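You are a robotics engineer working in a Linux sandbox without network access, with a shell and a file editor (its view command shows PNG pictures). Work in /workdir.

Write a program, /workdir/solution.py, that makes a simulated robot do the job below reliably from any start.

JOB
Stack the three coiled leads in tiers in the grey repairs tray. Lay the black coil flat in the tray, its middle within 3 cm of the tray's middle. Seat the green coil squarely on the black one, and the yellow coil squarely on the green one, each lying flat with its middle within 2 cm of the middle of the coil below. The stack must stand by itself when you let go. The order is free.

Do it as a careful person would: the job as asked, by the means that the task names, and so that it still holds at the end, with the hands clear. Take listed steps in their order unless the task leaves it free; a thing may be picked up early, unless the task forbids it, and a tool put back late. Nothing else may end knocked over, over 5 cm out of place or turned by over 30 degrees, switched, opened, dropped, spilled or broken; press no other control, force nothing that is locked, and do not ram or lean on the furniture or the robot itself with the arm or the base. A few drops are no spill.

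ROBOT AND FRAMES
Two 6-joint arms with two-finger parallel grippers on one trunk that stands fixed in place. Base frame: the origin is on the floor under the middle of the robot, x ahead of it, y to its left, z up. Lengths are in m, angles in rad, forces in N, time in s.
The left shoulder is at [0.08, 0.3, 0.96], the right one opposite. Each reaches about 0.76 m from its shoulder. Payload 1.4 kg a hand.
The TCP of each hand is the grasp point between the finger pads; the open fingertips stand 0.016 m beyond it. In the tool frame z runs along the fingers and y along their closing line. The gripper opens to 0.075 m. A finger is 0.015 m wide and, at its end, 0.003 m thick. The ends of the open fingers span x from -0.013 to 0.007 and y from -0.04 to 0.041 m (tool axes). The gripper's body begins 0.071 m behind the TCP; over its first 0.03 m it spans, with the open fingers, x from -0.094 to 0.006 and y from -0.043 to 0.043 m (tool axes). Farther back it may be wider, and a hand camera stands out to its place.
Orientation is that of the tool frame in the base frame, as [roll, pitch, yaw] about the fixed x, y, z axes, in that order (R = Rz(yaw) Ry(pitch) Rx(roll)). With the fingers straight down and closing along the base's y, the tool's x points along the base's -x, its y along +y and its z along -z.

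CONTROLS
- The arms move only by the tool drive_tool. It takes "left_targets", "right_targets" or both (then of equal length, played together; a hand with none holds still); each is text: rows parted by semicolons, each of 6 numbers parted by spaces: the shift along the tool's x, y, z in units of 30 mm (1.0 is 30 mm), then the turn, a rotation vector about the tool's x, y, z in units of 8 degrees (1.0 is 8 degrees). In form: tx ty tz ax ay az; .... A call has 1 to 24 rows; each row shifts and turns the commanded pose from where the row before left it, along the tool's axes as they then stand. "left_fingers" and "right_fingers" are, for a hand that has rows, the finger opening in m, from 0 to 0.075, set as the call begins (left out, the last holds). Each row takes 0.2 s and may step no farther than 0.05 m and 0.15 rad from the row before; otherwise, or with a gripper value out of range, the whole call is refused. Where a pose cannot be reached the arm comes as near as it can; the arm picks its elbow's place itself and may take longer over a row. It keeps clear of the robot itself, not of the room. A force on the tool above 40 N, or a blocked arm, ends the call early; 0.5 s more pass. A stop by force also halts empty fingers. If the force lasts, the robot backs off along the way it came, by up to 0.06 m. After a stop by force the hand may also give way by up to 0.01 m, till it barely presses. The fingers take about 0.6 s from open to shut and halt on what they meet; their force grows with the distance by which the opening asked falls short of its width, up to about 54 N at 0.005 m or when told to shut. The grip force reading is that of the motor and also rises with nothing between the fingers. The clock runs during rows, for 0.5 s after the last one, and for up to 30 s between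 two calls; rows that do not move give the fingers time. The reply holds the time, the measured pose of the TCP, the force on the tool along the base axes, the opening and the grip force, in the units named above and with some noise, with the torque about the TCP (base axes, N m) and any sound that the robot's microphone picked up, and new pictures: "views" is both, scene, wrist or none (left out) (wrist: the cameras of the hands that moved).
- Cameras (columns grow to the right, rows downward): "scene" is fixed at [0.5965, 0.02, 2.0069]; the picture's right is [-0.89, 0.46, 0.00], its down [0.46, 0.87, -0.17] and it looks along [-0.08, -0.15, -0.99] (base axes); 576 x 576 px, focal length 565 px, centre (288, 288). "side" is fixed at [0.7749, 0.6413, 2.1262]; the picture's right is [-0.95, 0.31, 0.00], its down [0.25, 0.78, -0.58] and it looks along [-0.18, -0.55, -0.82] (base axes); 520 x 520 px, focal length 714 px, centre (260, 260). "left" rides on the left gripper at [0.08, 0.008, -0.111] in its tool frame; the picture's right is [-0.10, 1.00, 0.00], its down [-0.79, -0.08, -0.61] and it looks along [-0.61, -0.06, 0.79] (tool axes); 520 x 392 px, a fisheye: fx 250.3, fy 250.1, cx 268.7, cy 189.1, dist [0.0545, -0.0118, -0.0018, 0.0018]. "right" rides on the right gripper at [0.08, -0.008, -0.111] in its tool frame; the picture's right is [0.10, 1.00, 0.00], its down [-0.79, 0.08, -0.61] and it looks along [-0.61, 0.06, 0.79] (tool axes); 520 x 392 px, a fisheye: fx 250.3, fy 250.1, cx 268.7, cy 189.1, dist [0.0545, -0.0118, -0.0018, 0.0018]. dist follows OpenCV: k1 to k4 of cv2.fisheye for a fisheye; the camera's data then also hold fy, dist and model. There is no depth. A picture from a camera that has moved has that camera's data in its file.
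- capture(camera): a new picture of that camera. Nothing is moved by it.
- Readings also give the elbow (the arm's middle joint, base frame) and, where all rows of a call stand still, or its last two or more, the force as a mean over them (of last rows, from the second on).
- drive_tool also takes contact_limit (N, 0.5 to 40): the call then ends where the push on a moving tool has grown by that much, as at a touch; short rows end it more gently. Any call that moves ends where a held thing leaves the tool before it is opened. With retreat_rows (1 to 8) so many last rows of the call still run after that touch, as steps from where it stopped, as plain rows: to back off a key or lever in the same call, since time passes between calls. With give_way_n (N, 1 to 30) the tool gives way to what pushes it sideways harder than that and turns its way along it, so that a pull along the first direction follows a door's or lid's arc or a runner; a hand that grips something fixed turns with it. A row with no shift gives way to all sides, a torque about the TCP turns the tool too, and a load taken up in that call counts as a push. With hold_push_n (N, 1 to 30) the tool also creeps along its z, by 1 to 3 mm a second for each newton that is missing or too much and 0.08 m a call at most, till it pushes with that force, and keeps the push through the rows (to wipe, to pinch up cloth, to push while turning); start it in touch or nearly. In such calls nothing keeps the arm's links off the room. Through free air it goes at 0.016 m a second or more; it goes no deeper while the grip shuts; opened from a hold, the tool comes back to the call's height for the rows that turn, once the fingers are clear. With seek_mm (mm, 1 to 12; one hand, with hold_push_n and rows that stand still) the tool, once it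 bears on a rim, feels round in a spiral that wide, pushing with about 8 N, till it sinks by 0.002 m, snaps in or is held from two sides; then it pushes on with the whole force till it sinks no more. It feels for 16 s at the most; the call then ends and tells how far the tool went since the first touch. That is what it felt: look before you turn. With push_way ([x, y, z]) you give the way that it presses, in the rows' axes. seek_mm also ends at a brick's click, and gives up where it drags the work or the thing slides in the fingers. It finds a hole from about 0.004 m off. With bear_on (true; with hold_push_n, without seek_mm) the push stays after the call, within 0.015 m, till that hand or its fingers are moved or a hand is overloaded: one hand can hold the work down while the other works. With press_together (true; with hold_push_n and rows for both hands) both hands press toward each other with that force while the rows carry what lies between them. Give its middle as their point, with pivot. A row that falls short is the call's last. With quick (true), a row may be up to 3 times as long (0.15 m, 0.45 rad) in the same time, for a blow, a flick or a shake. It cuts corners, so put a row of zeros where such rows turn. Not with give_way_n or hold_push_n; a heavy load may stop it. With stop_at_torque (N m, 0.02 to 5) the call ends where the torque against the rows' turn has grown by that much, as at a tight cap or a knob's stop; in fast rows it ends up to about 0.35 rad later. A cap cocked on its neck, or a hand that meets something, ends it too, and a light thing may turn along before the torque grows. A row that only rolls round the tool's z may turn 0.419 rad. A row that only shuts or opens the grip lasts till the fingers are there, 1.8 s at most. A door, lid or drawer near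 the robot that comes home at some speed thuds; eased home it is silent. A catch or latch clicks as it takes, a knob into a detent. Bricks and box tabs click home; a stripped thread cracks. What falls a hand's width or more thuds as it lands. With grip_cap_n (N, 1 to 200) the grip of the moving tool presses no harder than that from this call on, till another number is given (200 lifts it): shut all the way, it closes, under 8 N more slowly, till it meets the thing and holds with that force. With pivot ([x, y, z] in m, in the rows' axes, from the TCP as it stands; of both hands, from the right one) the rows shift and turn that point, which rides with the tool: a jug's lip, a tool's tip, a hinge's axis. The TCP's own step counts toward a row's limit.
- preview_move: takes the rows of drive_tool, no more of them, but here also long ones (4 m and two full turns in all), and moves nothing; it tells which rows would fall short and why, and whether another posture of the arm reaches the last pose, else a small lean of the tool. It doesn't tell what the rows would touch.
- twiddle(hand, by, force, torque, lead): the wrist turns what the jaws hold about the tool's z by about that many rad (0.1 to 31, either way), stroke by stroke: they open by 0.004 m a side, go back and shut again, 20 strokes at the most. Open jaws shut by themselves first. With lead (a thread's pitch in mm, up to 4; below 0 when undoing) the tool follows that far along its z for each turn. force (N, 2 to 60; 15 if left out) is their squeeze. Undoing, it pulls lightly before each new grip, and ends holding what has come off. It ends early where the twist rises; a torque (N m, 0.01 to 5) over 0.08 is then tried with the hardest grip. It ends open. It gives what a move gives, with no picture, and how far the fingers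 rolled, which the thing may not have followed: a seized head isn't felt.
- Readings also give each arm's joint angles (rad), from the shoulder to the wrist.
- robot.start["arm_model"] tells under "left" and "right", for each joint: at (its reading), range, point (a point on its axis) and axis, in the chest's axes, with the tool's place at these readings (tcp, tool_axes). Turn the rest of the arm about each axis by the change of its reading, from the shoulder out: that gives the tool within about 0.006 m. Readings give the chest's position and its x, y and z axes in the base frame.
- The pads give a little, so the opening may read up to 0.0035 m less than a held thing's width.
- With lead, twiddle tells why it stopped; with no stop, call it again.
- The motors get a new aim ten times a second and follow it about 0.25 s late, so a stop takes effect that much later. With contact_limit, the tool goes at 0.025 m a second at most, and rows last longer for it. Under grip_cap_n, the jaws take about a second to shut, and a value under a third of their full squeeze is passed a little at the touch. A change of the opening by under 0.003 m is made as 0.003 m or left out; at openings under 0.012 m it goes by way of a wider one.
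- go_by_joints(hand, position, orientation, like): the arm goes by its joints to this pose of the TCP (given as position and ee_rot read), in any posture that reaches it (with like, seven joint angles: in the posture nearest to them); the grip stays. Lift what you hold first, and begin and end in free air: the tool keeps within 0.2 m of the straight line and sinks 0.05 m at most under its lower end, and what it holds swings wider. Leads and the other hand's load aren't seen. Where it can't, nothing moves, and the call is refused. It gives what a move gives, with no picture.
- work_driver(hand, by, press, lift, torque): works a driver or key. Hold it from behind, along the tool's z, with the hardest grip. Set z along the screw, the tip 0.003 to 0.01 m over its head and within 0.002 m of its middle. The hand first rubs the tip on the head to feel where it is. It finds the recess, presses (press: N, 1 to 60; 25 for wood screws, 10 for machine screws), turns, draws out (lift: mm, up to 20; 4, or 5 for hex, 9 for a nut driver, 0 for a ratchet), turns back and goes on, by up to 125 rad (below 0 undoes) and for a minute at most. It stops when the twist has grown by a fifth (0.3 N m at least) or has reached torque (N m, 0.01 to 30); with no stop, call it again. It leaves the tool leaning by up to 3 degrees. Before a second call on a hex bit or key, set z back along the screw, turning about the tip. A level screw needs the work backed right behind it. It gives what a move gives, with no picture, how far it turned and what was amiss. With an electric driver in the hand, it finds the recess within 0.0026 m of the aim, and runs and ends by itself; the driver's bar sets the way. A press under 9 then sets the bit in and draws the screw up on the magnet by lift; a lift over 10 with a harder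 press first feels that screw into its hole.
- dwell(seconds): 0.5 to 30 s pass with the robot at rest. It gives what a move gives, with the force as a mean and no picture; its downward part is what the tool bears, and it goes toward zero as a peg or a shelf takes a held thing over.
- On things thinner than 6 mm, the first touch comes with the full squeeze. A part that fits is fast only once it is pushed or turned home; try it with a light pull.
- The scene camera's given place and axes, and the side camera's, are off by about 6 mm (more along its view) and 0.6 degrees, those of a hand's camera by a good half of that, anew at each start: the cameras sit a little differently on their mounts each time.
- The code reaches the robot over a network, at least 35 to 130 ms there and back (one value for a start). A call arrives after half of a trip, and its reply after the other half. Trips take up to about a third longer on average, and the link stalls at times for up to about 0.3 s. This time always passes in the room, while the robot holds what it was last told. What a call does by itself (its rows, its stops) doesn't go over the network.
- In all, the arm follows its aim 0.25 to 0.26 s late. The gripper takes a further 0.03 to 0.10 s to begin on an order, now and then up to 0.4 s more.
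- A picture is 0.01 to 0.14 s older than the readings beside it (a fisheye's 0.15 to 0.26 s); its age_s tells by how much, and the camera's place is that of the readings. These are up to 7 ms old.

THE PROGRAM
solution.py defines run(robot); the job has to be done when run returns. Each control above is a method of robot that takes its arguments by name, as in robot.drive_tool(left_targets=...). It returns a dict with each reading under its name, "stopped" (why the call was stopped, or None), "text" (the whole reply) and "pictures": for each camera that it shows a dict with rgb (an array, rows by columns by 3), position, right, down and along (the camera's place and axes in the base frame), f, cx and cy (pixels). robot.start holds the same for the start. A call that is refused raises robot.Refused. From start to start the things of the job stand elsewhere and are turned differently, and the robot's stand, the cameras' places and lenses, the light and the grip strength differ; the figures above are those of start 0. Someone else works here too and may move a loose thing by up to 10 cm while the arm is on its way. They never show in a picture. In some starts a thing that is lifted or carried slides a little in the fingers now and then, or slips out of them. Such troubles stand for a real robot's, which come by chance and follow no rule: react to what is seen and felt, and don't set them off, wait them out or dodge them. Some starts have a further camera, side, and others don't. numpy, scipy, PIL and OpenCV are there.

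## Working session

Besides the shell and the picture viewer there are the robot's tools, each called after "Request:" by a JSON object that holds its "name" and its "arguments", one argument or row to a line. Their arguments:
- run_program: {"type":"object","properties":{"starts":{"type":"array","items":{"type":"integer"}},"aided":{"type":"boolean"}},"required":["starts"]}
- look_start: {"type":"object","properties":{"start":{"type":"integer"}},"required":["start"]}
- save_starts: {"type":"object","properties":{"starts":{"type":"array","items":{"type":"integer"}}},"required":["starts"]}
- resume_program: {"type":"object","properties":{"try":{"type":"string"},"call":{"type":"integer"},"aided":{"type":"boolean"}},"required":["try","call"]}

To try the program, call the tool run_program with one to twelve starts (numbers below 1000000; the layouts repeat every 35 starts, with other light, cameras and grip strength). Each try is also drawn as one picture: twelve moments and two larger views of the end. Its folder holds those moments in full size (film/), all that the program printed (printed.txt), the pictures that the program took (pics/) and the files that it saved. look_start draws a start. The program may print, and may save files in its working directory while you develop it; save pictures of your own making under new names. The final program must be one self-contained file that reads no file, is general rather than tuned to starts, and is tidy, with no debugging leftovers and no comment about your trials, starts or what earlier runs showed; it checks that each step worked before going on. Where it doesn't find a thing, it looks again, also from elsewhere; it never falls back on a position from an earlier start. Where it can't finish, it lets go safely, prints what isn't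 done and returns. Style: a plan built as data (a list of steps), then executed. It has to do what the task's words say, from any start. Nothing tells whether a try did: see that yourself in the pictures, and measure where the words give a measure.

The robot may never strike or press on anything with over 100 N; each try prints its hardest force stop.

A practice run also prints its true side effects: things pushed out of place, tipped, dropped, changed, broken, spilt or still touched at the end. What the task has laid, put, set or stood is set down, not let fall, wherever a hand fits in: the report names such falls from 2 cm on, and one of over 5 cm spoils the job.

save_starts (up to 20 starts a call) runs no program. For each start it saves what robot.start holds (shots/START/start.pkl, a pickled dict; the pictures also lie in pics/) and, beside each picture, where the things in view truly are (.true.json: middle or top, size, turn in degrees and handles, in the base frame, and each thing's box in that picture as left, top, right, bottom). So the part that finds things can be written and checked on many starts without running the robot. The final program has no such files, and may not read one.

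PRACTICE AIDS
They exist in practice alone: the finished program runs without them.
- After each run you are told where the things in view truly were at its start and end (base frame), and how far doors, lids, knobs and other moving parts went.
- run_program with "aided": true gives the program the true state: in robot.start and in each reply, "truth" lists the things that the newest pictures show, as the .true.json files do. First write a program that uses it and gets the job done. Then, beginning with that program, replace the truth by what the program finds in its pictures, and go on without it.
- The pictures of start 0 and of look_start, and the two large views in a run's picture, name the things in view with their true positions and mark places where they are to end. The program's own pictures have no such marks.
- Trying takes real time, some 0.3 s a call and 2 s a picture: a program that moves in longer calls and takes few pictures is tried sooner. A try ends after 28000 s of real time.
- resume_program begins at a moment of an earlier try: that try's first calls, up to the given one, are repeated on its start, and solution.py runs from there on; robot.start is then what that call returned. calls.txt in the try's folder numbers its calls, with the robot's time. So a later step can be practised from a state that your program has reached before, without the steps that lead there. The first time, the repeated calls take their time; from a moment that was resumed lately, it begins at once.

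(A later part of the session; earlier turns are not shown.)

```bash
cd /workdir; cat src/c_see.py
```

```text
# ---------------------------------------------------------------- seeing

WOOD = np.array([170.0, 150.0, 122.0])
CELL, EDGE_NOISE = 0.0025, 0.002
GRID = np.stack(np.meshgrid(np.arange(0.15, 1.1, CELL), np.arange(-0.75, 0.75, CELL), indexing="ij"), -1)

Sighting = namedtuple("Sighting", "pose quality shown")


def oval(half_axes, angles, z=0.0):
    return np.stack([half_axes[0] * np.cos(angles), half_axes[1] * np.sin(angles), 0 * angles + z], -1)


def coil_outline():
    """Points on the outer face of a coil."""
    angles = np.linspace(0, 2 * np.pi, 60, endpoint=False)
    section = ((-0.003, -0.014), (0.0, -0.010), (0.0, 0.010), (-0.003, 0.014))
    return np.vstack([oval(np.array([0.0585, 0.0665]) + out, angles, z) for out, z in section])


def tray_outline():
    """The rounded corners of the tray."""
    levels = (-TRAY_HEIGHT / 2, TRAY_HEIGHT / 2)
    return np.vstack([block((-x, x), (-y, y), levels) for x, y in TRAY_HALF - 0.008 * np.eye(2)])


def balanced(weights):
    return (weights - weights.mean()) / np.abs(weights - weights.mean()).sum()


def plug_marks():
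    """Points inside a coil, weighted for two dark plugs with bright tips."""
    x, y = np.mgrid[-17:18, -17:18].reshape(2, -1) * 0.002
    x, y = x[np.hypot(x, y) < 0.0345], y[np.hypot(x, y) < 0.0345]
    off = np.abs(np.abs(x) - 0.012)
    tips, bodies = (off < 0.006) & (y > 0.011) & (y < 0.026), (off < 0.008) & (y > -0.024) & (y < 0.01)
    return np.c_[x, y, 0 * x], balanced(1.0 * tips - bodies)


def strap_marks():
    """Points on a coil's top, weighted for a gap in its colour at either strap."""
    angles = rad(np.arange(-24.0, 25, 3))
    arcs = [oval((r, r + 0.008), angles + side, 0.012) for side in (0, np.pi) for r in (0.050, 0.053)]
    return np.vstack(arcs), balanced(np.tile(-1.0 * (np.abs(angles) < rad(7)), 4))


COIL_OUTLINE, TRAY_OUTLINE, PLUG_MARKS, STRAP_MARKS = coil_outline(), tray_outline(), plug_marks(), strap_marks()


class View:
    """One picture, balanced on the wood of the bench, with a map of likeness for each kind of thing."""

    def __init__(self, picture, offset=0.0):
        self.picture = picture
        self.origin = np.array(picture["position"], float) + offset
        self.axes = np.array([picture[k] for k in ("right", "down", "along")], float)
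        rgb = cv2.GaussianBlur(np.asarray(picture["rgb"], np.float32), (0, 0), 0.6)
        r, g, b = rgb.transpose(2, 0, 1)
        warm = (r > 1.1 * b) & (r > 0.97 * g) & (b > 0.5 * r) & (r > 0.5 * np.percentile(r, 90))
        r, g, b = (rgb * (WOOD / np.median(rgb[warm], axis=0) if warm.sum() > 500 else 1.0)).transpose(2, 0, 1)
        total, top = r + g + b + 20, np.maximum(np.maximum(r, g), b)
        yellow = ramp((np.minimum(r, g) - b) / total, 0.15, 0.27)
        green = ramp((g - np.maximum(r, b)) / total, 0.025, 0.11)
        plain = 1 - np.maximum(yellow, green)
        cool = ramp((b - r) / total, -0.045, 0.0)
        self.maps = {"yellow": yellow, "green": green,
                     "black": plain * ramp(np.log(top + 1), np.log(75), np.log(24)),
                     "tray": plain * np.maximum(cool * ramp(top, 185, 115), ramp(top, 85, 50)),
                     "wood": plain * np.maximum((1 - cool) * ramp(top, 45, 70), ramp(top, 195, 215)),
                     "light": np.log(total)}
        self.open = np.ones(top.shape, np.float32)
        if picture.get("model") == "fisheye":
            rows, columns = np.indices(top.shape)
            self.open[np.hypot(rows - top.shape[0] / 2, columns - top.shape[1] / 2) > 0.53 * top.shape[1]] = 0

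    def solid(self, kind, scale):
        """A thing's map with the narrow gaps between the strands of a coil filled."""
        size = 2 * int(0.004 * scale) + 1
        return cv2.morphologyEx(self.maps[kind], cv2.MORPH_CLOSE, cv2.getStructuringElement(cv2.MORPH_ELLIPSE, (size, size)))

    def project(self, points):
        picture = self.picture
        x, y, z = np.moveaxis((points - self.origin) @ self.axes.T, -1, 0)
        if picture.get("model") == "fisheye":
            off = np.maximum(np.hypot(x, y), 1e-9)
            angle = np.minimum(np.arctan2(off, z), 1.6)
            scale = angle * (1 + sum(k * angle ** (2 * i + 2) for i, k in enumerate(picture["dist"]))) / off
        else:
            scale = 1 / np.maximum(z, 1e-3)
        return np.stack([picture["cx"] + picture["f"] * x * scale,
                         picture["cy"] + picture.get("fy", picture["f"]) * y * scale], -1) - 0.5

    def read(self, image, pixels):
        flat = np.clip(pixels, -99, 9999).astype(np.float32).reshape(len(pixels), -1, 2)
        return cv2.remap(image.astype(np.float32), flat, None, cv2.INTER_LINEAR).reshape(pixels.shape[:-1])

    def hide(self, bodies, margin=0):
        """Rule out what lies behind these convex clouds of points, with a margin in pixels."""
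        for body in bodies:
            hull = cv2.convexHull(np.clip(self.project(body), -4000, 4000).astype(np.int32))
            cv2.fillConvexPoly(self.open, hull, 0.0)
            cv2.polylines(self.open, [hull], True, 0.0, 2 * margin + 1)

    def share_hidden(self, bodies, coil):
        """How much of a coil's rim these convex clouds would hide."""
        hulls = [cv2.convexHull(self.project(body).astype(np.float32)) for body in bodies]
        rim = self.project(carry(coil, oval(COIL_MIDLINE + 0.006, rad(np.arange(0.0, 360, 20)))))
        return np.mean([any(cv2.pointPolygonTest(hull, (x, y), True) > -4 for hull in hulls) for x, y in rim])

    def from_above(self, kind, z):
        """A map laid on the level z, and where on it the camera sees."""
        pixels = self.project(np.dstack([GRID, np.full(GRID.shape[:2], z)]))
        seen = self.read(self.open, pixels)
        return self.read(self.maps[kind], pixels) * seen, seen

    def silhouette(self, outline, pose, count=60):
        """Points evenly spread along a thing's edge in the picture, their pixels and the way outward."""
        pixels = self.project(carry(pose, outline))
        hull = cv2.convexHull(pixels.astype(np.float32), returnPoints=False).ravel()
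        hull = np.r_[hull, hull[0]]
        run = np.r_[0, np.cumsum(np.linalg.norm(np.diff(pixels[hull], axis=0), axis=1))]
        spread = np.linspace(0, run[-1], count, endpoint=False)
        points = np.stack([np.interp(spread, run, column) for column in outline[hull].T], 1)
        pixels = self.project(carry(pose, points))
        along = np.roll(pixels, -1, 0) - np.roll(pixels, 1, 0)
        out = along[:, ::-1] * [1, -1] / np.maximum(np.linalg.norm(along, axis=1, keepdims=True), 1e-6)
        return points, pixels, out * np.sign(np.sum(out * (pixels - pixels.mean(0))))

    def edges(self, image, pixels, out, scale, reach):
        """Along each outward line, where the thing's colour ends, how sharply, and whether that is in sight."""
        band = max(2, int(round(0.003 * scale)))
        span = max(2, int(round(reach * scale)))
        steps = np.arange(-span - band, span + band + 1)
        line = pixels[:, None] + out[:, None] * steps[:, None]
        sums = np.cumsum(self.read(image, line), 1)
        shown = np.cumsum(self.read(self.open, line), 1)
        sight = shown[:, 2 * band:] - shown[:, :-2 * band] > 2 * band - 0.5
        drop = sight * (2 * sums[:, band:-band] - sums[:, :-2 * band] - sums[:, 2 * band:]) / band
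        where = steps[band:-band] + 0.5
        best = (drop * (1 - 0.4 * (where / (span + 1)) ** 2)).argmax(1)
        near = np.maximum(drop, 0) ** 2 * (np.abs(where - where[best][:, None]) <= 1.5)
        return near @ where / (near.sum(1) + 1e-9), drop[np.arange(len(best)), best], sight[:, span]

    def fit(self, kind, guess, free, reaches=(0.012, 0.007, 0.004, 0.004)):
        """Fit a thing's outline to the picture. free: how far it may be off the guess, in place and turn."""
        outline = TRAY_OUTLINE if kind == "tray" else COIL_OUTLINE
        scale = self.picture["f"] / length(guess.p - self.origin)
        image, free, change = self.solid(kind, scale), np.array(free), np.zeros(6)

        def posed(c):
            return Pose(guess.p + c[:3] * free[:3], rotation(c[3:] * free[3:]) @ guess.R)

        for reach in reaches:
            points, pixels, out = self.silhouette(outline, posed(change))
            offset, sharp, _ = self.edges(image, pixels, out, scale, reach)
            slopes = np.stack([np.sum((self.project(carry(posed(change + nudge), points)) - pixels) * out, 1)
                               for nudge in 0.01 * np.eye(6)], 1) / 0.01 / scale
            wanted = offset / scale + slopes @ change
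            for spread in np.geomspace(reach, max(EDGE_NOISE, reach / 4), 6):
                weight = ramp(sharp, 0.08, 0.45) / (1 + ((wanted - slopes @ change) / spread) ** 2) / EDGE_NOISE ** 2
                change = np.linalg.solve(slopes.T * weight @ slopes + np.eye(6), slopes.T * weight @ wanted)
        _, pixels, out = self.silhouette(outline, posed(change))
        offset, sharp, sight = self.edges(image, pixels, out, scale, 0.006)
        agree = ramp(sharp, 0.08, 0.3) * ramp(np.abs(offset) / scale, 0.005, 0.003)
        return Sighting(posed(change), agree.sum() / max(sight.sum(), 0.35 * len(sight)), sight.mean())

    def search(self, colour, guess, span, free):
        """Try a coil's outline at all shifts within the span, and fit it from the best one."""
        points, _, out = self.silhouette(COIL_OUTLINE, guess)
        shifts = block(*(0.005 * np.arange(-n, n + 1) for n in np.round(np.array(span) / 0.005)))[:, None]
        pixels = self.project(carry(guess, points) + shifts)
        scale = self.picture["f"] / length(guess.p - self.origin)
        image, score = self.solid(colour, scale), 0
        for step in (0.0025, 0.006):
            inside, outside = pixels - step * scale * out, pixels + step * scale * out
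            sight = self.read(self.open, inside) * self.read(self.open, outside)
            score += (sight * (self.read(image, inside) - self.read(image, outside))).sum(1)
        return self.fit(colour, shifted(guess, shifts[score.argmax(), 0]), free)

    def coil_yaw(self, colour, centre):
        """The turn of a level coil, told by its two plugs and by the straps that break its colour."""
        yaws = rad(np.arange(0, 360, 3))
        score = 0
        for kind, (points, weights) in (("light", PLUG_MARKS), (colour, STRAP_MARKS)):
            pixels = self.project(np.array([carry(Pose(centre, turn(2, yaw)), points) for yaw in yaws]))
            score += self.read(self.maps[kind], pixels) @ weights
        return yaws[score.argmax()]

    def ring_spots(self, colour, z, count=3):
        """The likeliest middles of a coil of this colour on the level z."""
        image, _ = self.from_above(colour, z)
        x, y = np.mgrid[-34:35, -34:35] * CELL
        radius, sector = np.hypot(x, y), np.floor(np.arctan2(y, x) / rad(30)) % 12
        scores = []
        for k in range(12):
            wall, inside, outside = (
                cv2.filter2D(image, -1, np.float32(band / band.sum()))
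                for band in ((sector == k) & (radius > a) & (radius < b)
                             for a, b in ((0.048, 0.065), (0.029, 0.039), (0.074, 0.084))))
            scores.append(np.clip(wall - np.maximum(0.7 * inside, outside), 0, 0.5))
        return [np.r_[GRID[cell], z] for cell in peaks(np.mean(scores, 0), count, 0.06, 16)]

    def find_coil(self, colour, levels):
        """The best sighting of a level coil with its middle on one of the levels, or None."""
        best = None
        for z in levels:
            for spot in self.ring_spots(colour, z):
                guess = Pose(spot, turn(2, self.coil_yaw(colour, spot)))
                rough = self.fit(colour, guess, (0.01, 0.01, 0.002, 0.01, 0.01, 1.0)).pose.p
                guess = Pose(rough, turn(2, self.coil_yaw(colour, rough)))
                seen = self.fit(colour, guess, (0.01, 0.01, 1e-4, 1e-3, 1e-3, 0.01), (0.005, 0.004))
                if not best or seen.quality * seen.shown > best.quality * best.shown:
                    best = seen
            if best and best.quality > 0.8:
                break
        return best

    def find_tray(self, near=None):
        """The best sighting of the tray, anywhere or near a place: a grey rectangle of its size with wood round it."""
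        z, grid = BENCH + TRAY_HEIGHT / 2, GRID[::2, ::2]
        grey, black, green, yellow, wood = (self.from_above(kind, z)[0][::2, ::2] for kind in ("tray", *COLOURS, "wood"))
        filling = grey * (1 - 0.5 * black) if near is None else np.maximum(grey, np.maximum(green, yellow))
        offsets = np.stack(np.mgrid[-42:43, -42:43], -1) * 2 * CELL
        yaws, scores = rad(np.arange(-90, 90, 10)), []
        for yaw in yaws:
            beyond = (np.abs(offsets @ turn(2, yaw)[:2, :2]) - TRAY_HALF).max(-1)
            inside, border = beyond < 0, (beyond > 0.012) & (beyond < 0.035)
            scores.append(cv2.filter2D(filling, -1, np.float32(inside / inside.sum())) ** 2
                          * cv2.filter2D(wood, -1, np.float32(border / border.sum())))
        scores = np.array(scores) * (1 if near is None else np.linalg.norm(grid - near[:2], axis=-1) < 0.16)
        found = []
        for cell in peaks(scores.max(0), 2, 0.2, 20):
            for k in np.argsort(-scores[:, cell[0], cell[1]])[:3]:
                seen = self.fit("tray", Pose(np.r_[grid[cell], z], turn(2, yaws[k])),
                                (0.02, 0.02, 1e-4, 1e-3, 1e-3, 0.2), (0.025, 0.012, 0.006, 0.004))
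                found.append((scores[k][cell] * seen.quality * seen.shown, seen))
        return max(found, key=lambda option: option[0], default=(0, None))[1]


def peaks(score, count, least, gap):
    """The cells of a map's highest peaks, at least so high and so many cells apart."""
    score, cells = score.astype(np.float32), []
    while len(cells) < count and score.max() > least:
        cells.append(np.unravel_index(score.argmax(), score.shape))
        least = max(least, 0.5 * score.max())
        cv2.circle(score, (int(cells[-1][1]), int(cells[-1][0])), gap, 0.0, -1)
    return cells
```

```bash
cd /workdir; cat src/d_plan.py
```

```text
# ---------------------------------------------------------------- what is known of the bench

SURE, VERY_SURE = 0.6, 0.75
LEVELS = [BENCH + COIL_HEIGHT * (tier + 0.5) for tier in range(3)]
COIL_UNDERSIDE = oval(COIL_MIDLINE + COIL_WALL / 2, rad(np.arange(0.0, 360, 10)), -COIL_HEIGHT / 2)


class Bench:
    """The tray, the coils (upper ones last) and the bare wood round them, as last seen."""

    def __init__(self):
        self.tray, self.last_tray, self.coils, self.view = None, None, {}, None
        self.to_bare_edge = self.to_clutter = None
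        self.failed, self.fallen, self.faint = [], set(), set()

    def missing(self):
        return [colour for colour in COLOURS if colour not in self.coils] + ["tray"] * (self.tray is None)

    def lay(self, colour, pose):
        self.coils.pop(colour, None)
        self.coils[colour] = pose

    def cover(self, colour):
        """The coils that lie on this one."""
        order = list(self.coils)
        return [other for other in order[order.index(colour) + 1:]
                if apart(self.coils[other].p, self.coils[colour].p) < 2 * COIL_MIDLINE.min()]

    def beyond_tray(self, points):
        return (np.abs((points - self.tray.p) @ self.tray.R)[..., :2] - TRAY_HALF).max(-1)

    def resting(self, pose, lower):
        """How a coil comes to lie at this place: on the lowest plane that clears all that is under its wall."""
        ring = oval(COIL_MIDLINE, rad(np.arange(0.0, 360, 4))) @ pose.R.T * FLAT
        beyond = self.beyond_tray(pose.p + ring)
        level = BENCH + np.select([beyond < -TRAY_WALL, beyond < 0], [TRAY_FLOOR, TRAY_HEIGHT], 0.0)
        for other in lower:
            offsets = (pose.p + ring - other.p) * FLAT
            top = other.p[2] + (COIL_HEIGHT / 2 - offsets @ other.R[:, 2]) / other.R[2, 2]
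            level = np.where(np.linalg.norm(offsets, axis=1) < COIL_REACH - 0.002, np.maximum(level, top), level)
        dx, dy, z = linprog(UP, A_ub=-(ring + UP), b_ub=-level, bounds=[(-1, 1), (-1, 1), (0, 2)]).x
        normal = unit(np.array([-dx, -dy, 1.0]))
        tip = rotation(unit(np.cross(UP, normal)) * np.arccos(normal[2]))
        return Pose(np.r_[pose.p[:2], z + COIL_HEIGHT / 2 / normal[2]], tip @ turn(2, bearing(pose.R[:, 0])))

    def note_tray(self, view):
        """Once seen, the tray is sought near that place. The coils in it move with it."""
        before = self.last_tray
        found = view.find_tray(before and before.p)
        self.tray = found.pose if found and found.quality > SURE and found.shown > 0.5 else None
        if before and self.tray and apart(before.p, self.tray.p) > 0.008:
            for colour, coil in self.coils.items():
                if apart(coil.p, before.p) < 0.06:
                    self.coils[colour] = shifted(coil, self.tray.p - before.p)
        self.last_tray = self.tray or before

    def note_coil(self, view, colour):
        """A coil that lies hidden under another is taken to be there still."""
        known = self.coils.get(colour)
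        covered = bool(known and self.cover(colour))
        levels = ([known.p[2]] if known else []) + ([] if covered else LEVELS)
        found = view.find_coil(colour, levels)
        if found and found.quality > (VERY_SURE if covered else SURE):
            moved = apart(found.pose.p, known.p) if known else np.inf
            if moved > 0.04 and not covered:
                self.lay(colour, found.pose)
            elif moved > 0.012 or not covered:
                self.coils[colour] = found.pose
        elif not covered:
            self.coils.pop(colour, None)
            return
        view.hide([carry(self.coils[colour], COIL_OUTLINE)])

    def survey(self, view, wanted):
        """Find the wanted things in a picture, upper coils first, and work out how each coil rests."""
        if "tray" in wanted:
            self.note_tray(view)
        for colour in self.missing() + list(reversed(self.coils)):
            if colour in wanted and colour != "tray":
                self.note_coil(view, colour)
        lower = []
        for colour, coil in self.coils.items() if self.tray else ():
            for _ in range(3):
                ray, rest = coil.p - view.origin, self.resting(coil, lower)
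                coil = Pose(view.origin + ray * (rest.p[2] - view.origin[2]) / ray[2], rest.R)
            self.coils[colour] = coil
            lower.append(coil)

    def unchanged(self, view, place, but=None):
        """Whether the things near a place still lie where they did, as far as they can be seen."""
        for name, known in [("tray", self.tray), *self.coils.items()]:
            if name == but or name in self.faint or apart(known.p, place) > 0.25 or name != "tray" and self.cover(name):
                continue
            here = view.fit(name, known, (0.01, 0.01, 1e-4, 1e-3, 1e-3, 0.02))
            if here.shown > 0.4:
                if here.quality < 0.35 or apart(here.pose.p, known.p) > 0.008:
                    return False
            elif name != "tray":
                found = view.find_coil(name, [known.p[2]])
                if found and found.quality > VERY_SURE and found.shown > 0.4 and apart(found.pose.p, known.p) > 0.012:
                    return False
        return True

    def chart(self, view):
        """Map the bare wood, and the clutter: whatever is bulky and neither wood, tray nor coil."""
        self.view = view
        ground = np.dstack([GRID, np.full(GRID.shape[:2], BENCH)])
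        pixels = view.project(ground)
        other = (view.read(view.maps["wood"], pixels) < 0.5).astype(np.uint8)
        for outline, pose in [(TRAY_OUTLINE, self.tray)] + [(COIL_OUTLINE, coil) for coil in self.coils.values()]:
            shade = np.zeros(view.open.shape, np.uint8)
            cv2.fillConvexPoly(shade, cv2.convexHull(view.project(carry(pose, outline)).astype(np.int32)), 1)
            other[view.read(cv2.dilate(shade, np.ones((7, 7))), pixels) > 0] = 0
        self.to_bare_edge, self.to_clutter = (
            CELL * cv2.distanceTransform(1 - cv2.morphologyEx(mask, cv2.MORPH_OPEN, np.ones((size, size))),
                                         cv2.DIST_L2, 5)
            for mask, size in ((other, 2), (other * (view.read(view.open, pixels) > 0.5).astype(np.uint8), 9)))

    def room(self, points, but=None):
        """The least gap between these points and the tray's wall or any coil but the one named."""
        wall = np.abs(self.beyond_tray(points) + TRAY_WALL / 2) - TRAY_WALL / 2
        gaps = [np.maximum(wall, points[..., 2] - BENCH - TRAY_HEIGHT).min()]
        for colour, coil in self.coils.items():
            if colour != but:
                x, y, z = np.moveaxis((points - coil.p) @ coil.R, -1, 0)
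                gaps.append(np.maximum(np.hypot(x, y) - COIL_REACH, z - COIL_HEIGHT / 2).min())
        return min(gaps)

    def clutter_room(self, points):
        """The same for the clutter, taken to be a little higher than the tray."""
        cells = np.clip(((points[..., :2] - GRID[0, 0]) / CELL).astype(int), 0, np.array(GRID.shape[:2]) - 1)
        return np.maximum(self.to_clutter[cells[..., 0], cells[..., 1]], points[..., 2] - BENCH - 0.06).min()

    def bare_spots(self, colour):
        """Places on the bench where this coil could be laid down clear of everything."""
        spots = np.c_[GRID[::8, ::8].reshape(-1, 2), self.to_bare_edge[::8, ::8].ravel()]
        spots = spots[spots[:, 2] > COIL_REACH + 0.012] * FLAT + (BENCH + COIL_HEIGHT / 2) * UP
        return [spot for spot in spots if self.room(spot - COIL_HEIGHT * UP, colour) > COIL_REACH + 0.025]


# ---------------------------------------------------------------- choosing a move

OPEN_TO_TAKE, OPEN_TO_LEAVE = 0.042, 0.035
GRIP_HEIGHT, HOVER, HOOK_FORCE = 0.008, 0.045, 3.5
PITCHES = rad((15, 26, 35, 42, 47, 54, 60, 66))
HAND_TO_TAKE, HAND_TO_LEAVE, HAND_SHUT = (np.vstack(hand_parts(w)) for w in (OPEN_TO_TAKE, OPEN_TO_LEAVE, 0.0))

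Landing = namedtuple("Landing", "cost above down")
Move = namedtuple("Move", "cost steps")
NO_LANDING, NO_MOVE = Landing(np.inf, None, None), Move(np.inf, [])


def cheapest(options, default):
    return min(options, key=lambda option: option[0], default=default)


def crowding(bench, points, but=None):
    """A cost for coming near the bench top, the tray, a coil or the clutter."""
    gap = bench.room(points, but)
    if gap < -0.002 or points[:, 2].min() < BENCH:
        return np.inf
    return 3 * ramp(gap, 0.02, 0.0) ** 2 + 3 * ramp(bench.clutter_room(points), 0.02, 0.0)


def tried_before(bench, tool):
    """A cost for a pose like one that has already failed."""
    return 2.0 * sum(length(tool.p - old.p) < 0.025 and length(rotvec(tool.R.T @ old.R)) < 0.35 for old in bench.failed)


def wall_grasp(angle, side, pitch):
    """The tool's pose, in a coil's axes, with one finger on either side of its wall."""
    point = oval(COIL_MIDLINE, angle, GRIP_HEIGHT)
    heading = bearing(point[:2] / COIL_MIDLINE ** 2) + side * np.pi / 2
    return Pose(point, turn(2, heading) @ turn(1, -pitch) @ FINGERS_DOWN)


def grasps(bench, arm, colour, coil):
    """For each side and pitch of the hand, the best place on the wall: away from plugs, straps and leads."""
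    for side in (-1, 1):
        for pitch in PITCHES:
            options = []
            for degrees in range(-128, 129, 8):
                grasp = wall_grasp(rad(90.0 + degrees), side, pitch)
                tool = compose(coil, grasp)
                ahead = unit(tool.R[:, 2] * FLAT) @ arm.outward(tool.p)[0]
                cost = arm.strain(tool, 0.006) + arm.strain(shifted(tool, HOVER * UP), 0.003) if ahead > -0.2 else np.inf
                if cost < np.inf:
                    cost += 1.5 * ramp(ahead, 0.6, -0.2) + tried_before(bench, tool)
                    cost += np.interp(abs(degrees), (16, 40, 50, 64, 72, 90, 108, 116, 128),
                                      (0.0, 1.3, 0.9, 0.1, 0.2, 1.0, 0.2, 0.3, 1.5))
                    cost += crowding(bench, carry(tool, HAND_TO_TAKE), colour) + ((pitch - rad(32)) / rad(22)) ** 2
                    options.append((cost, grasp))
            cost, grasp = cheapest(options, (np.inf, None))
            if cost < np.inf:
                yield cost, grasp


def landing(bench, arm, colour, grasp, seat, spare, yaws=None):
    """The best way to lay a held coil on a seat. Where the arm is too short, the coil comes in with its far side up."""
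    out, _ = arm.outward(seat)
    heel = seat - COIL_MIDLINE.mean() * out - COIL_HEIGHT / 2 * UP
    rim = BENCH + TRAY_HEIGHT + COIL_HEIGHT / 2 - seat[2] if bench.beyond_tray(seat) < 0 else 0.0
    rise = (max(rim, 0.0) + 0.025) * UP
    tips = [rotation(np.cross(out, UP) * rad(tilt)) for tilt in range(0, 29, 2)]

    def flattest(yaw, lift):
        for tip in tips:
            coil = Pose(heel + tip @ (seat - heel) + lift, tip @ turn(2, yaw))
            strain = arm.strain(compose(coil, grasp), spare)
            if strain < np.inf:
                return coil, strain
        return None, np.inf

    options = []
    for yaw in yaws or bearing(out) + rad(np.arange(-80, 81, 10)) - bearing(grasp.R[:, 2] - grasp.R[:, 0]):
        down, strain = flattest(yaw, 0 * UP)
        above, strain_above = flattest(yaw, rise) if down else (None, np.inf)
        if above:
            cost = (strain + strain_above) / 2 + tilt_of(down) / rad(3) + tilt_of(above) / rad(12)
            tool = compose(down, grasp)
            cost += crowding(bench, carry(tool, HAND_TO_LEAVE), colour) + tried_before(bench, tool)
            options.append(Landing(cost, above, down))
    return cheapest([option._replace(cost=option.cost + 3 * ramp(
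        bench.view.share_hidden(arm.bodies(compose(option.above, grasp)), option.above), 0.35, 0.8))
        for option in sorted(options, key=lambda option: option.cost)[:6]], NO_LANDING)


def transfer(bench, arm, colour, coil, seat):
    """The best way for one hand to take a coil and lay it on a seat: cost, grasp and landing."""
    best = np.inf, None, NO_LANDING
    if arm.outward(coil.p)[1] < 0.70 and arm.outward(seat)[1] < 0.72:
        for cost, grasp in sorted(grasps(bench, arm, colour, coil), key=lambda option: option[0]):
            if cost < best[0]:
                way = landing(bench, arm, colour, grasp, seat, 0.008)
                best = cheapest([best, (cost + way.cost, grasp, way)], None)
    return best


def carry_steps(arm, colour, grasp, target):
    return [("take", arm, colour, grasp), ("lay", arm, target)]


def direct_move(bench, arms, colour, seat, target):
    options = [(*transfer(bench, arm, colour, bench.coils[colour], seat), arm) for arm in arms]
    cost, grasp, _, arm = cheapest(options, None)
    return Move(cost, carry_steps(arm, colour, grasp, target)) if cost < np.inf else NO_MOVE


def relay_move(bench, arms, colour, seat):
    """Lay the coil on bare wood, where the arm that is nearer to the seat can take it anew."""
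    coil, moves = bench.coils[colour], []
    first, second = (min(arms, key=lambda arm: arm.outward(point)[1]) for point in (coil.p, seat))

    def awkward(spot):
        return (sum(max(arm.outward(spot)[1] - 0.5, 0.0) ** 2 * 100 for arm in (first, second)) + apart(spot, coil.p)
                + 0.7 * ramp(bench.room(spot - COIL_HEIGHT * UP, colour), 0.16, 0.09))

    spots = sorted((spot for spot in bench.bare_spots(colour) if apart(spot, coil.p) > 0.04), key=awkward)
    for _ in range(4):
        if spots:
            cost, grasp, way = transfer(bench, first, colour, coil, spots[0])
            if cost < np.inf:
                laid = Pose(spots[0], turn(2, bearing(way.down.R[:, 0])))
                onward = min(transfer(bench, second, colour, laid, seat)[0], 100.0)
                moves.append(Move(cost + onward + 1.0, carry_steps(first, colour, grasp, spots[0])))
            spots = [spot for spot in spots if apart(spot, spots[0]) > 0.035]
    return cheapest(moves, NO_MOVE)


def hook_pose(way, heading, pitch, roll):
    """The tool's pose, from a coil's middle, with the shut fingertips just inside the wall on the side it is to go."""
    R = turn(2, heading) @ turn(1, -pitch) @ turn(2, roll) @ FINGERS_DOWN
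    return Pose(0.036 * way + (COIL_HEIGHT / 2 - 0.005) * UP - FINGERTIP * R[:, 2], R)


def drawing_move(bench, arms, colour):
    """Hook a coil that lies too far for a grasp and draw it nearer."""
    coil, moves = bench.coils[colour], []
    arm = min(arms, key=lambda arm: arm.outward(coil.p)[1])
    out, distance = arm.outward(coil.p)
    for veer in rad((0, -15, 15, -30, 30, -45, 45)):
        way = -turn(2, veer) @ out
        for stroke in np.array([1.0, 0.6]) * np.clip((distance - 0.55) / np.cos(veer), 0.05, 0.12):
            trail = np.linspace(0, stroke, 5)[:, None, None] * way
            if bench.room(carry(coil, COIL_UNDERSIDE) + trail[1:], colour) < 0.004:
                continue
            for heading in bearing(out) + rad((0, -15, 15)):
                for roll in rad((0, -30, 30, -55, 55, -75, 75, -95, 95)):
                    for pitch in rad(np.arange(40, 83, 3)):
                        hook = hook_pose(way, heading, pitch, roll)
                        tool = shifted(hook, coil.p)
                        if arm.strain(shifted(tool, 0.015 * UP), 0.012) < np.inf:
                            points = carry(tool, HAND_SHUT)
                            cost = (pitch / rad(10) + abs(roll) / rad(60) + abs(veer) / rad(25) - 25 * stroke
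                                    + tried_before(bench, tool)
                                    + 300 * max(BENCH + 0.012 - points[:, 2].min(), 0.0)
                                    + 300 * max(0.012 - bench.room(points + trail, colour), 0.0))
                            moves.append(Move(cost, [("draw", arm, colour, hook, stroke * way)]))
                            break
    return cheapest(moves, NO_MOVE)


def next_move(bench, arms, colour, seat, target):
    """The next move that brings a coil toward its seat."""
    move = direct_move(bench, arms, colour, seat, target)
    if move.cost > 5:
        move = cheapest([move, relay_move(bench, arms, colour, seat)], None)
    return move if move.cost < 100 else drawing_move(bench, arms, colour)


def seat_on(bench, arms, below):
    """Where a coil's middle is to go: on the middle of what is below, a little nearer if that is a long reach."""
    base = bench.tray if below == "tray" else bench.coils[below]
    outs, distances = zip(*(arm.outward(base.p) for arm in arms))
    if below == "tray":
        nearer, z = 0.015 * ramp(max(distances), 0.59, 0.65), BENCH + TRAY_FLOOR + COIL_HEIGHT / 2
    else:
        nearer, z = 0.003 * ramp(min(distances), 0.61, 0.65), base.p[2] + COIL_HEIGHT
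    return np.r_[(base.p - nearer * unit(sum(outs)))[:2], z]
```

```bash
cd /workdir; cat src/e_run.py; cat dbg.py
```

```text
# ---------------------------------------------------------------- doing it

PARKED = {hand: Pose(np.array([0.24, base[1], 1.01]), turn(1, -rad(12)) @ FINGERS_DOWN)
          for hand, base in ARM_BASE.items()}
LOOKOUT = {hand: Pose(np.array([0.38, 0.7 * base[1], 1.14]), turn(1, -rad(30)) @ FINGERS_DOWN)
           for hand, base in ARM_BASE.items()}

Load = namedtuple("Load", "colour grasp origin taken")


class Worker:
    """Carries out the steps. Each returns whether it worked."""

    def __init__(self, robot):
        self.robot, self.bench = robot, Bench()
        self.arms = [Arm(robot, hand) for hand in HANDS]
        self.load = None

    def look(self, camera="scene"):
        """A new picture, with what the arms hide ruled out."""
        picture = self.robot.capture(camera=camera)["pictures"][camera]
        riding = [arm for arm in self.arms if arm.hand == camera]
        view = View(picture, riding[0].offset if riding else 0.0)
        if riding:
            view.hide(riding[0].bodies()[:3], 5)
        else:
            view.hide([body for arm in self.arms for body in arm.bodies()], 4)
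        return view

    def travel(self, arm, goal, fingers=None):
        """Up, across and down again, on the lowest way that is clear."""
        start, load, bench = arm.pose, self.load, self.bench
        cloud = np.vstack(hand_parts(arm.opening if fingers is None else fingers)
                          + ([carry(inverse(load.grasp), COIL_UNDERSIDE)] if load else []))
        ways = []
        for z in np.arange(min(start.p[2], goal.p[2]), 1.15, 0.01):
            ends = [shifted(pose, max(z - pose.p[2], 0.0) * UP) for pose in (start, goal)]
            points = np.array([carry(arm.nearest(pose), cloud) for pose in ends[:1] + between(*ends, 0.012)])
            gap = points[..., 2].min() - BENCH
            if bench.view and not bench.missing():
                gap = min(gap, bench.room(points, load and load.colour), bench.clutter_room(points))
            else:
                gap -= 3 * COIL_HEIGHT
            ways.append((-gap, ends))
            if gap > (0.028 if load else 0.034):
                break
        up, over = cheapest(ways, None)[1]
        for _ in range(3 if load else 0):
            if arm.pose.p[2] < arm.nearest(up).p[2] - 0.006 and not arm.go(up, step=0.02):
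                return False
        return arm.go(up, over, goal, fingers=fingers)

    def park(self):
        """Draw both arms back from the bench. One that sticks on the way rises and sets out anew."""
        for arm in self.arms:
            home = PARKED[arm.hand]
            if length(arm.pose.p - home.p) > 0.05 and not self.travel(arm, home, OPEN_TO_LEAVE):
                high = Pose(np.r_[(arm.pose.p - 0.02 * arm.outward(arm.pose.p)[0])[:2], 1.07], arm.pose.R)
                arm.go(shifted(arm.pose, 0.04 * UP), high, free=False)
                arm.rest_at(arm.nearest(high))
                self.travel(arm, home, OPEN_TO_LEAVE)
            if not arm.in_step:
                arm.rest_at(home)
            arm.trim = np.zeros(3)

    def other_views(self):
        """Pictures of the bench from elsewhere."""
        if "side" in self.robot.start["pictures"]:
            yield self.look("side")
        for arm in self.arms:
            self.travel(arm, LOOKOUT[arm.hand])
            views = self.look(), self.look(arm.hand)
            self.park()
            yield from views

    def survey(self):
        """Look at the whole bench with the arms drawn back; for what is not found, look again and from elsewhere."""
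        bench = self.bench
        self.park()
        view = self.look()
        bench.survey(view, ("tray",) + COLOURS)
        if bench.missing():
            bench.survey(self.look(), bench.missing())
        bench.faint = set(bench.missing())
        for other in self.other_views() if bench.missing() else ():
            bench.survey(other, bench.missing())
            if not bench.missing():
                break
        if bench.tray:
            bench.chart(view)

    def approach(self, arm, colour, goal, fingers):
        """Hover over the goal, and set the hand right by its own camera."""
        coil, hover, offset = self.bench.coils[colour], shifted(goal, HOVER * UP), arm.offset
        spot, sighted = compose(inverse(coil), goal).p, False
        arrived = self.travel(arm, hover, fingers)
        for _ in range(3 if arrived else 0):
            seen = self.look(arm.hand).search(colour, coil, (0.03, 0.03, 0.015), (0.01, 0.01, 0.01, 0.06, 0.06, 0.03))
            sighted = seen.quality > SURE and seen.shown > 0.35
            if not sighted:
                break
            arm.offset = arm.offset + goal.p - carry(seen.pose, spot)
            if apart(arm.pose.p, hover.p) < 0.006:
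                break
            sighted = arm.go(hover, step=0.012)
        if sighted and self.bench.unchanged(self.look(), goal.p):
            return length(rotvec(arm.nearest(goal).R.T @ goal.R)) < rad(6)
        arm.offset = offset
        return False

    def holding(self, arm):
        return 0.6 * COIL_WALL < arm.opening < 1.8 * COIL_WALL

    def take(self, arm, colour, grasp):
        """Grip a coil by its wall."""
        coil = self.bench.coils[colour]
        goal = compose(coil, shifted(grasp, 0.002 * unit(grasp.p * FLAT)))
        if (self.approach(arm, colour, goal, OPEN_TO_TAKE) and arm.go(goal, step=0.012, free=False)
                and arm.pose.p[2] < goal.p[2] + 0.008):
            arm.grip(0.0, 4)
            if self.holding(arm):
                self.load = Load(colour, shifted(grasp, (arm.pose.p[2] - goal.p[2]) * UP), coil, arm.pose)
                arm.burden = inverse(grasp).p, -COIL_WEIGHT * UP
                return True
            arm.grip(OPEN_TO_LEAVE)
        self.bench.failed.append(goal)
        return False

    def check_grasp(self, arm):
        """See by the hand's camera how the coil now sits in the fingers. A slight tilt is the wrist's own play."""
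        expected = compose(arm.pose, inverse(self.load.grasp))
        seen = self.look(arm.hand).search(self.load.colour, expected, (0.02, 0.02, 0.02),
                                          (0.01, 0.01, 0.01, 0.25, 0.25, 0.03))
        if seen.quality > SURE and seen.shown > 0.35:
            tipped = length(seen.pose.R[:, 2] - expected.R[:, 2]) > rad(9)
            held = Pose(seen.pose.p, seen.pose.R if tipped else expected.R)
            self.load = self.load._replace(grasp=compose(inverse(held), arm.pose))

    def bring(self, arm, seat):
        """Carry the held coil over a seat and line it up there. Gives its landing, or None."""
        bench, colour = self.bench, self.load.colour
        way = landing(bench, arm, colour, self.load.grasp, seat, 0.004)
        if not way.above or not self.travel(arm, compose(way.above, self.load.grasp)):
            return None
        for _ in range(3):
            self.check_grasp(arm)
            grasp, view = self.load.grasp, self.look()
            expected = compose(arm.pose, inverse(grasp))
            seen = view.search(colour, expected, (0.025, 0.025, 0), (0.01, 0.01, 1e-3, 0.02, 0.02, 0.05))
            if seen.quality > SURE and seen.shown > 0.25:
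                arm.offset = arm.offset + (seen.pose.p - expected.p) * FLAT
            view.hide([carry(compose(arm.pose, inverse(grasp)), COIL_OUTLINE)], 3)
            if not bench.unchanged(view, seat, colour):
                bench.failed.append(compose(way.down, grasp))
                return None
            yaw = bearing(way.down.R[:, 0])
            for changes in ((0,), (-8, 8, -16, 16)):
                way = landing(bench, arm, colour, grasp, seat, 0.0, [yaw + rad(change) for change in changes])
                if way.above:
                    break
            else:
                return None
            if apart(arm.pose.p, compose(way.above, grasp).p) < 0.005:
                break
            if not arm.go(compose(way.above, grasp), step=0.01):
                return None
        return way if self.holding(arm) else None

    def lower(self, arm, tool):
        """Lower the held coil until it bears. False if it stays too high or is lost."""
        arm.go(shifted(tool, 0.012 * UP), step=0.015, free=False)
        burden, arm.burden = arm.burden, None
        arm.go(shifted(tool, -0.003 * UP), step=0.004, free=False)
        if self.holding(arm) and arm.pose.p[2] < tool.p[2] + 0.018:
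            return True
        arm.burden = burden
        self.bench.failed.append(tool)
        return False

    def release(self, arm, coil):
        """Ease the grip so that a tilted coil settles flat, then open and rise."""
        width, colour = arm.opening, self.load.colour
        for ease in np.arange(0.0035, 0.028 * tilt_of(coil) + 0.001, 0.0035):
            arm.grip(width + ease, 1)
        arm.grip(OPEN_TO_LEAVE)
        self.load = arm.burden = None
        self.bench.lay(colour, coil)
        self.bench.fallen.discard(colour)
        arm.go(shifted(arm.pose, 0.04 * UP), step=0.015, free=False)

    def put_back(self, arm):
        """Return the held coil to where it was taken, unless it has slipped out."""
        load = self.load
        if self.holding(arm):
            self.travel(arm, shifted(load.taken, HOVER * UP))
        if self.holding(arm):
            self.lower(arm, load.taken)
        if self.holding(arm):
            self.release(arm, load.origin)
        else:
            self.load = arm.burden = None
            self.bench.coils.pop(load.colour)
            self.bench.fallen.add(load.colour)

    def lay(self, arm, target):
        """Set the held coil down on the thing named, or on a bare spot."""
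        way = self.bring(arm, seat_on(self.bench, self.arms, target) if isinstance(target, str) else target)
        if way and self.lower(arm, compose(way.down, self.load.grasp)):
            self.release(arm, way.down)
            return True
        self.put_back(arm)
        return False

    def draw(self, arm, colour, hook, stroke):
        """Press the shut fingertips into a coil and slide it along the bench."""
        goal = shifted(hook, self.bench.coils[colour].p)
        self.bench.failed.append(goal)
        if not self.approach(arm, colour, goal, 0.0):
            return False
        drawn = arm.go(goal, step=0.01, free=False)
        arm.burden = FINGERTIP * UP, HOOK_FORCE * UP
        drawn = drawn and arm.follow([goal] * 4, free=False)
        arm.burden = FINGERTIP * UP, HOOK_FORCE * (UP - unit(stroke))
        drawn = drawn and arm.go(shifted(goal, stroke), step=0.01, free=False)
        arm.burden = None
        arm.go(shifted(arm.pose, HOVER * UP - 0.05 * stroke), step=0.015, free=False)
        self.bench.coils[colour] = shifted(self.bench.coils[colour], stroke)
        return drawn


# ---------------------------------------------------------------- the job

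PLAN = [("black", "tray", 0.025), ("green", "black", 0.015), ("yellow", "green", 0.015)]
MOST_MOVES = 40


def seated(worker, colour, below, tolerance):
    """Whether a coil is seen to lie flat on the thing below, with its middle within the tolerance."""
    bench = worker.bench
    if {colour, below, "tray"} & set(bench.missing()):
        return False
    coil, base = bench.coils[colour], bench.tray if below == "tray" else bench.coils[below]
    return (apart(coil.p, base.p) < tolerance and tilt_of(coil) < rad(4)
            and abs(coil.p[2] - seat_on(bench, worker.arms, below)[2]) < 0.008)


def next_steps(worker):
    """The steps of the next move for the first tier that is not done. A coil that fell into place is set down anew."""
    bench, arms = worker.bench, worker.arms
    for tier, (colour, below, tolerance) in enumerate(PLAN):
        if {colour, "tray"} & set(bench.missing()):
            return []
        seat, in_place = seat_on(bench, arms, below), seated(worker, colour, below, tolerance)
        if in_place and colour in bench.fallen and not bench.cover(colour):
            steps = direct_move(bench, arms, colour, seat, below).steps
            bench.fallen.discard(colour)
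            if steps:
                return steps
        if not in_place:
            in_the_way = [other for other, coil in bench.coils.items() if other in COLOURS[tier + 1:]
                          and (other in bench.cover(colour) or apart(coil.p, seat) < 2 * COIL_REACH - 0.004)]
            if in_the_way:
                return relay_move(bench, arms, in_the_way[-1], seat).steps
            return next_move(bench, arms, colour, seat, below).steps
    return []


def run(robot):
    worker = Worker(robot)
    worker.survey()
    for _ in range(MOST_MOVES):
        steps = next_steps(worker)
        if not steps:
            break
        for action, *details in steps:
            if not getattr(worker, action)(*details):
                break
        worker.survey()
    for name in worker.bench.missing():
        print("Not found:", name)
    left = [(colour, below) for colour, below, tolerance in PLAN if not seated(worker, colour, below, tolerance)]
    for colour, below in left:
        print("Not done: the %s coil is not seated on the %s" % (colour, below if below == "tray" else below + " coil"))
    if not left:
        print("Done: black, green and yellow are stacked in the tray.")


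import pickle,functools
np.set_printoptions(precision=3,suppress=True,linewidth=170)
LOG=[];S={'truth':None,'pic':0,'n':0,'clock':0}
def mm(v): return str(np.round(np.asarray(v)*1e3).astype(int).tolist()).replace(',','')
class Spy:
    def __init__(s,r): s.r=r;s.start=r.start;s.Refused=r.Refused;S['truth']=r.start.get('truth')
    def __getattr__(s,n):
        f=getattr(s.r,n)
        def g(**k):
            try: rep=f(**k)
            except s.r.Refused as e: print('      !! REFUSED',n,str(e)[:200]);raise
            S['n']+=1;S['clock']=rep.get('clock',S['clock'])
            if n=='capture' and rep.get('truth') and k['camera']=='scene': S['truth']=rep['truth']
            if n!='capture': S['rep']=rep
            odd=[l[:200] for l in rep['text'].split('\n') if n!='capture' and l and not l.startswith(('left_','right_','chest','clock','left joints','right joints','truth','Picture','picture'))]
            if rep.get('stopped') or 'out of reach' in rep['text'] or any('thud' in l or 'sound' in l for l in odd): print('      !! call',S['n'],odd)
            return rep
        return g
def true_near(p,name='coiled lead'):
    ts=[t for t in S['truth'] or [] if t['name']==name and 'centre' in t]
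    if not ts: return ''
    t=min(ts,key=lambda t:length(np.array(t['centre'])-p));return 'T%s tilt %s'%(mm(t['centre']),t.get('tilt'))
def wrap(cls,name,before=None,after=None):
    f=getattr(cls,name)
    def g(self,*a,**k):
        if before: before(self,*a,**k)
        r=f(self,*a,**k)
        if after: after(self,r,*a,**k)
        return r
    setattr(cls,name,g)
def a_survey(w,r,*a):
    b=w.bench;print('SURVEY call',S['n'],'t%.0f'%S['clock'],'tray',b.tray and mm(b.tray.p[:2]),true_near(b.tray.p,'repairs tray') if b.tray else '',*['| %s %s t%.0f %s'%(c,mm(p.p),np.degrees(tilt_of(p)),true_near(p.p)) for c,p in b.coils.items()])
wrap(Worker,'survey',after=a_survey)
def b_take(w,arm,c,g): print(' TAKE',arm.hand,c,'angle %.0f pitch %.0f reach %.3f'%(np.degrees(bearing(g.p)),np.degrees(tilt_of(g)),arm.outward(w.bench.coils[c].p)[1]))
def a_take(w,r,arm,c,g): print('   take ->',r,'w',arm.opening,'err',mm(arm.pose.p-compose(w.bench.coils[c],g).p),'read z',mm(arm.reading.p[2]),'F',S['rep'][arm.hand+'_force'])
wrap(Worker,'take',b_take,a_take)
wrap(Worker,'lay',lambda w,arm,t:print(' LAY',arm.hand,w.load.colour,t),lambda w,r,*a:print('   lay ->',r))
wrap(Worker,'release',lambda w,arm,c:print('   release',mm(c.p),'tilt %.0f'%np.degrees(tilt_of(c)),'reach %.3f'%arm.outward(c.p)[1],'offset',mm(arm.offset),'high',mm(arm.pose.p[2]-compose(c,w.load.grasp).p[2])))
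wrap(Worker,'put_back',lambda w,arm:print('   PUT BACK w',arm.opening))
wrap(Worker,'draw',lambda w,arm,c,h,s:print(' DRAW',arm.hand,c,'pitch %.0f roll %.0f'%(np.degrees(tilt_of(h)),np.degrees(np.arctan2(h.R[2,1],-h.R[2,0]))),mm(s),'reach %.3f'%arm.outward(w.bench.coils[c].p)[1]),lambda w,r,*a:print('   draw ->',r))
wrap(Bench,'unchanged',after=lambda b,r,*a:r or print('   CHANGED',true_near(a[1])))
def a_go(arm,r,*st,**k):
    if not k.get('free',True) or k.get('step',1)<.02 or length(arm.pose.p-st[-1].p)>.008: print('     go',mm(st[-1].p),'err',mm(arm.pose.p-st[-1].p),'F',S['rep'][arm.hand+'_force'],'w',arm.opening,'' if r else 'FALSE')
wrap(Arm,'go',after=a_go)
def a_search(v,r,c,g,*a):
    print('    see@%d'%S['n'],'wrist' if 'dist' in v.picture else 'scene',c,'d',mm(r.pose.p-g.p),np.degrees(rotvec(r.pose.R@g.R.T)).round(),'q%.2f s%.2f'%r[1:],'' if 'dist' in v.picture else mm(r.pose.p)+true_near(r.pose.p))
    m=v.open<.5
    LOG.append(('search',S['n'],dict({k:x for k,x in v.picture.items() if k!='rgb'},png=cv2.imencode('.png',np.ascontiguousarray(v.picture['rgb']))[1]),v.origin,np.packbits(m),c,tuple(g),a,tuple(r.pose),r[1:],S['truth']))
wrap(View,'search',after=a_search)
def b_follow(arm,poses,free=True,**k): S['pre']=(arm.trim.copy(),arm.joints(arm.pose))
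def a_follow(arm,r,poses,free=True,**k):
    q=arm.posture(poses[-1])
    LOG.append(('follow',S['n'],arm.hand,free,r,q,joints_for(arm.hand,arm.aim),np.delete(np.array(S['rep'][arm.hand+'_joint angles']),2)-[0,0,0,0,np.pi/2,0],S['pre'],arm.brace.copy(),arm.burden,np.array([arm.posture(p) for p in poses]),joints_for(arm.hand,arm.reading)))
    if arm.burden and arm.burden[1][2]>0: print('     press err',mm(arm.pose.p-poses[-1].p),np.degrees(rotvec(arm.pose.R@poses[-1].R.T)).round(),'aim',mm(arm.aim.p-arm.reading.p),'F',S['rep'][arm.hand+'_force'])
wrap(Arm,'follow',b_follow,a_follow)
real_run=run
def run(robot):
    try: real_run(Spy(robot))
    finally:
        pickle.dump(LOG,open('log.pkl','wb'));print('END calls',S['n'],'clock',S['clock']);print('\n'*3000)
```

```bash
cd /workdir; ls runs | tail -30; grep -h "!! call" runs/*/printed.txt | sed 's/[0-9]\+\(\.[0-9]\+\)\?/N/g' | sort | uniq -c | sort -rn | cut -c1-700 | head -20; cat sum.py show.sh
```

```text
003_start0
004_start35
005_start12
005_start5
006_start18
007_start19
008_start3
008_start9
009_start3
010_start0
010_start5
011_start0
011_start3
011_start5
011_start9
012_start17
012_start24
012_start5
012_start9
013_start15
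013_start17
013_start18
013_start2
013_start23
013_start27
013_start28
013_start34
013_start4
013_start8
014_start18
     12       !! call N ['stopped in row N (right hand): the held thing left the tool; the commanded pose is now the measured one']
      8       !! call N ['right hand out of reach, approached as far as the arm can: row N (row N: joint N at its end (N is at the shoulder); short by N m and N rad)', 'stops so far: N, the hardest at N N']
      2       !! call N ['stopped in row N (left hand): the held thing left the tool; the commanded pose is now the measured one']
      1       !! call N ['stops so far: N, the hardest at N N', 'stopped in row N (right hand): the force on the tool passed its limit at N N (the readings are from after the stop); the commanded pose is now the measured one']
      1       !! call N ['stops so far: N, the hardest at N N', 'stopped in row N (right hand): the arm was blocked; the commanded pose is now the measured one']
      1       !! call N ["left hand out of reach, approached as far as the arm can: row N (row N: the arm can't take that pose from this posture; short by N m and N rad)"]
import re,sys,glob,math
for d in sorted(sum([glob.glob('runs/'+p) for p in sys.argv[1:]],[])):
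    L=[l.rstrip() for l in open(d+'/printed.txt') if l.strip()];ev=[]
    for l in L:
        w=l.split()
        if w[0] in('TAKE','DRAW'): ev.append(('T' if w[0]=='TAKE' else 'D')+w[1][0]+w[2][0])
        elif w[0]=='LAY' and w[3][0]=='[': ev.append('via')
        elif w[0]=='release': ev.append('t%s/h%s'%(w[w.index('tilt')+1],w[-1]))
        elif w[0]=='CHANGED': ev.append('CHG')
        elif w[0]=='PUT': ev.append('BACK')
        elif '-> False' in l: ev.append('x')
        elif w[0]=='!!': ev.append('SLIP' if 'left the tool' in l else 'FORCE' if 'passed its limit' in l else 'BLOCK' if 'blocked' in l else 'OOR' if 'out of reach' in l else 'REF' if 'REFUSED' in l else 'snd')
        elif w[0] in('Not','Traceback'): ev.append(l[:30])
    last=[l for l in L if l.startswith('SURVEY')][-1]
    P={m[0]:(int(m[1]),int(m[2])) for m in re.findall(r'\| (\w+) \[(\d+) (-?\d+) ',last)};m=re.search(r'tray \[(\d+) (-?\d+)',last);P['tray']=m and (int(m[1]),int(m[2]))
    off=[round(math.dist(P[a],P[b])) if P.get(a) and P.get(b) else None for a,b in(('black','tray'),('green','black'),('yellow','green'))]
    print(d[5:],off,' '.join(ev),L[-1][10:])
cd /workdir; pat=$1; shift; for r in "$@"; do for d in runs/$r; do echo "== $d"; grep -v '^$' $d/printed.txt | grep -E "$pat" | cut -c1-${W:-250}; done; done
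```

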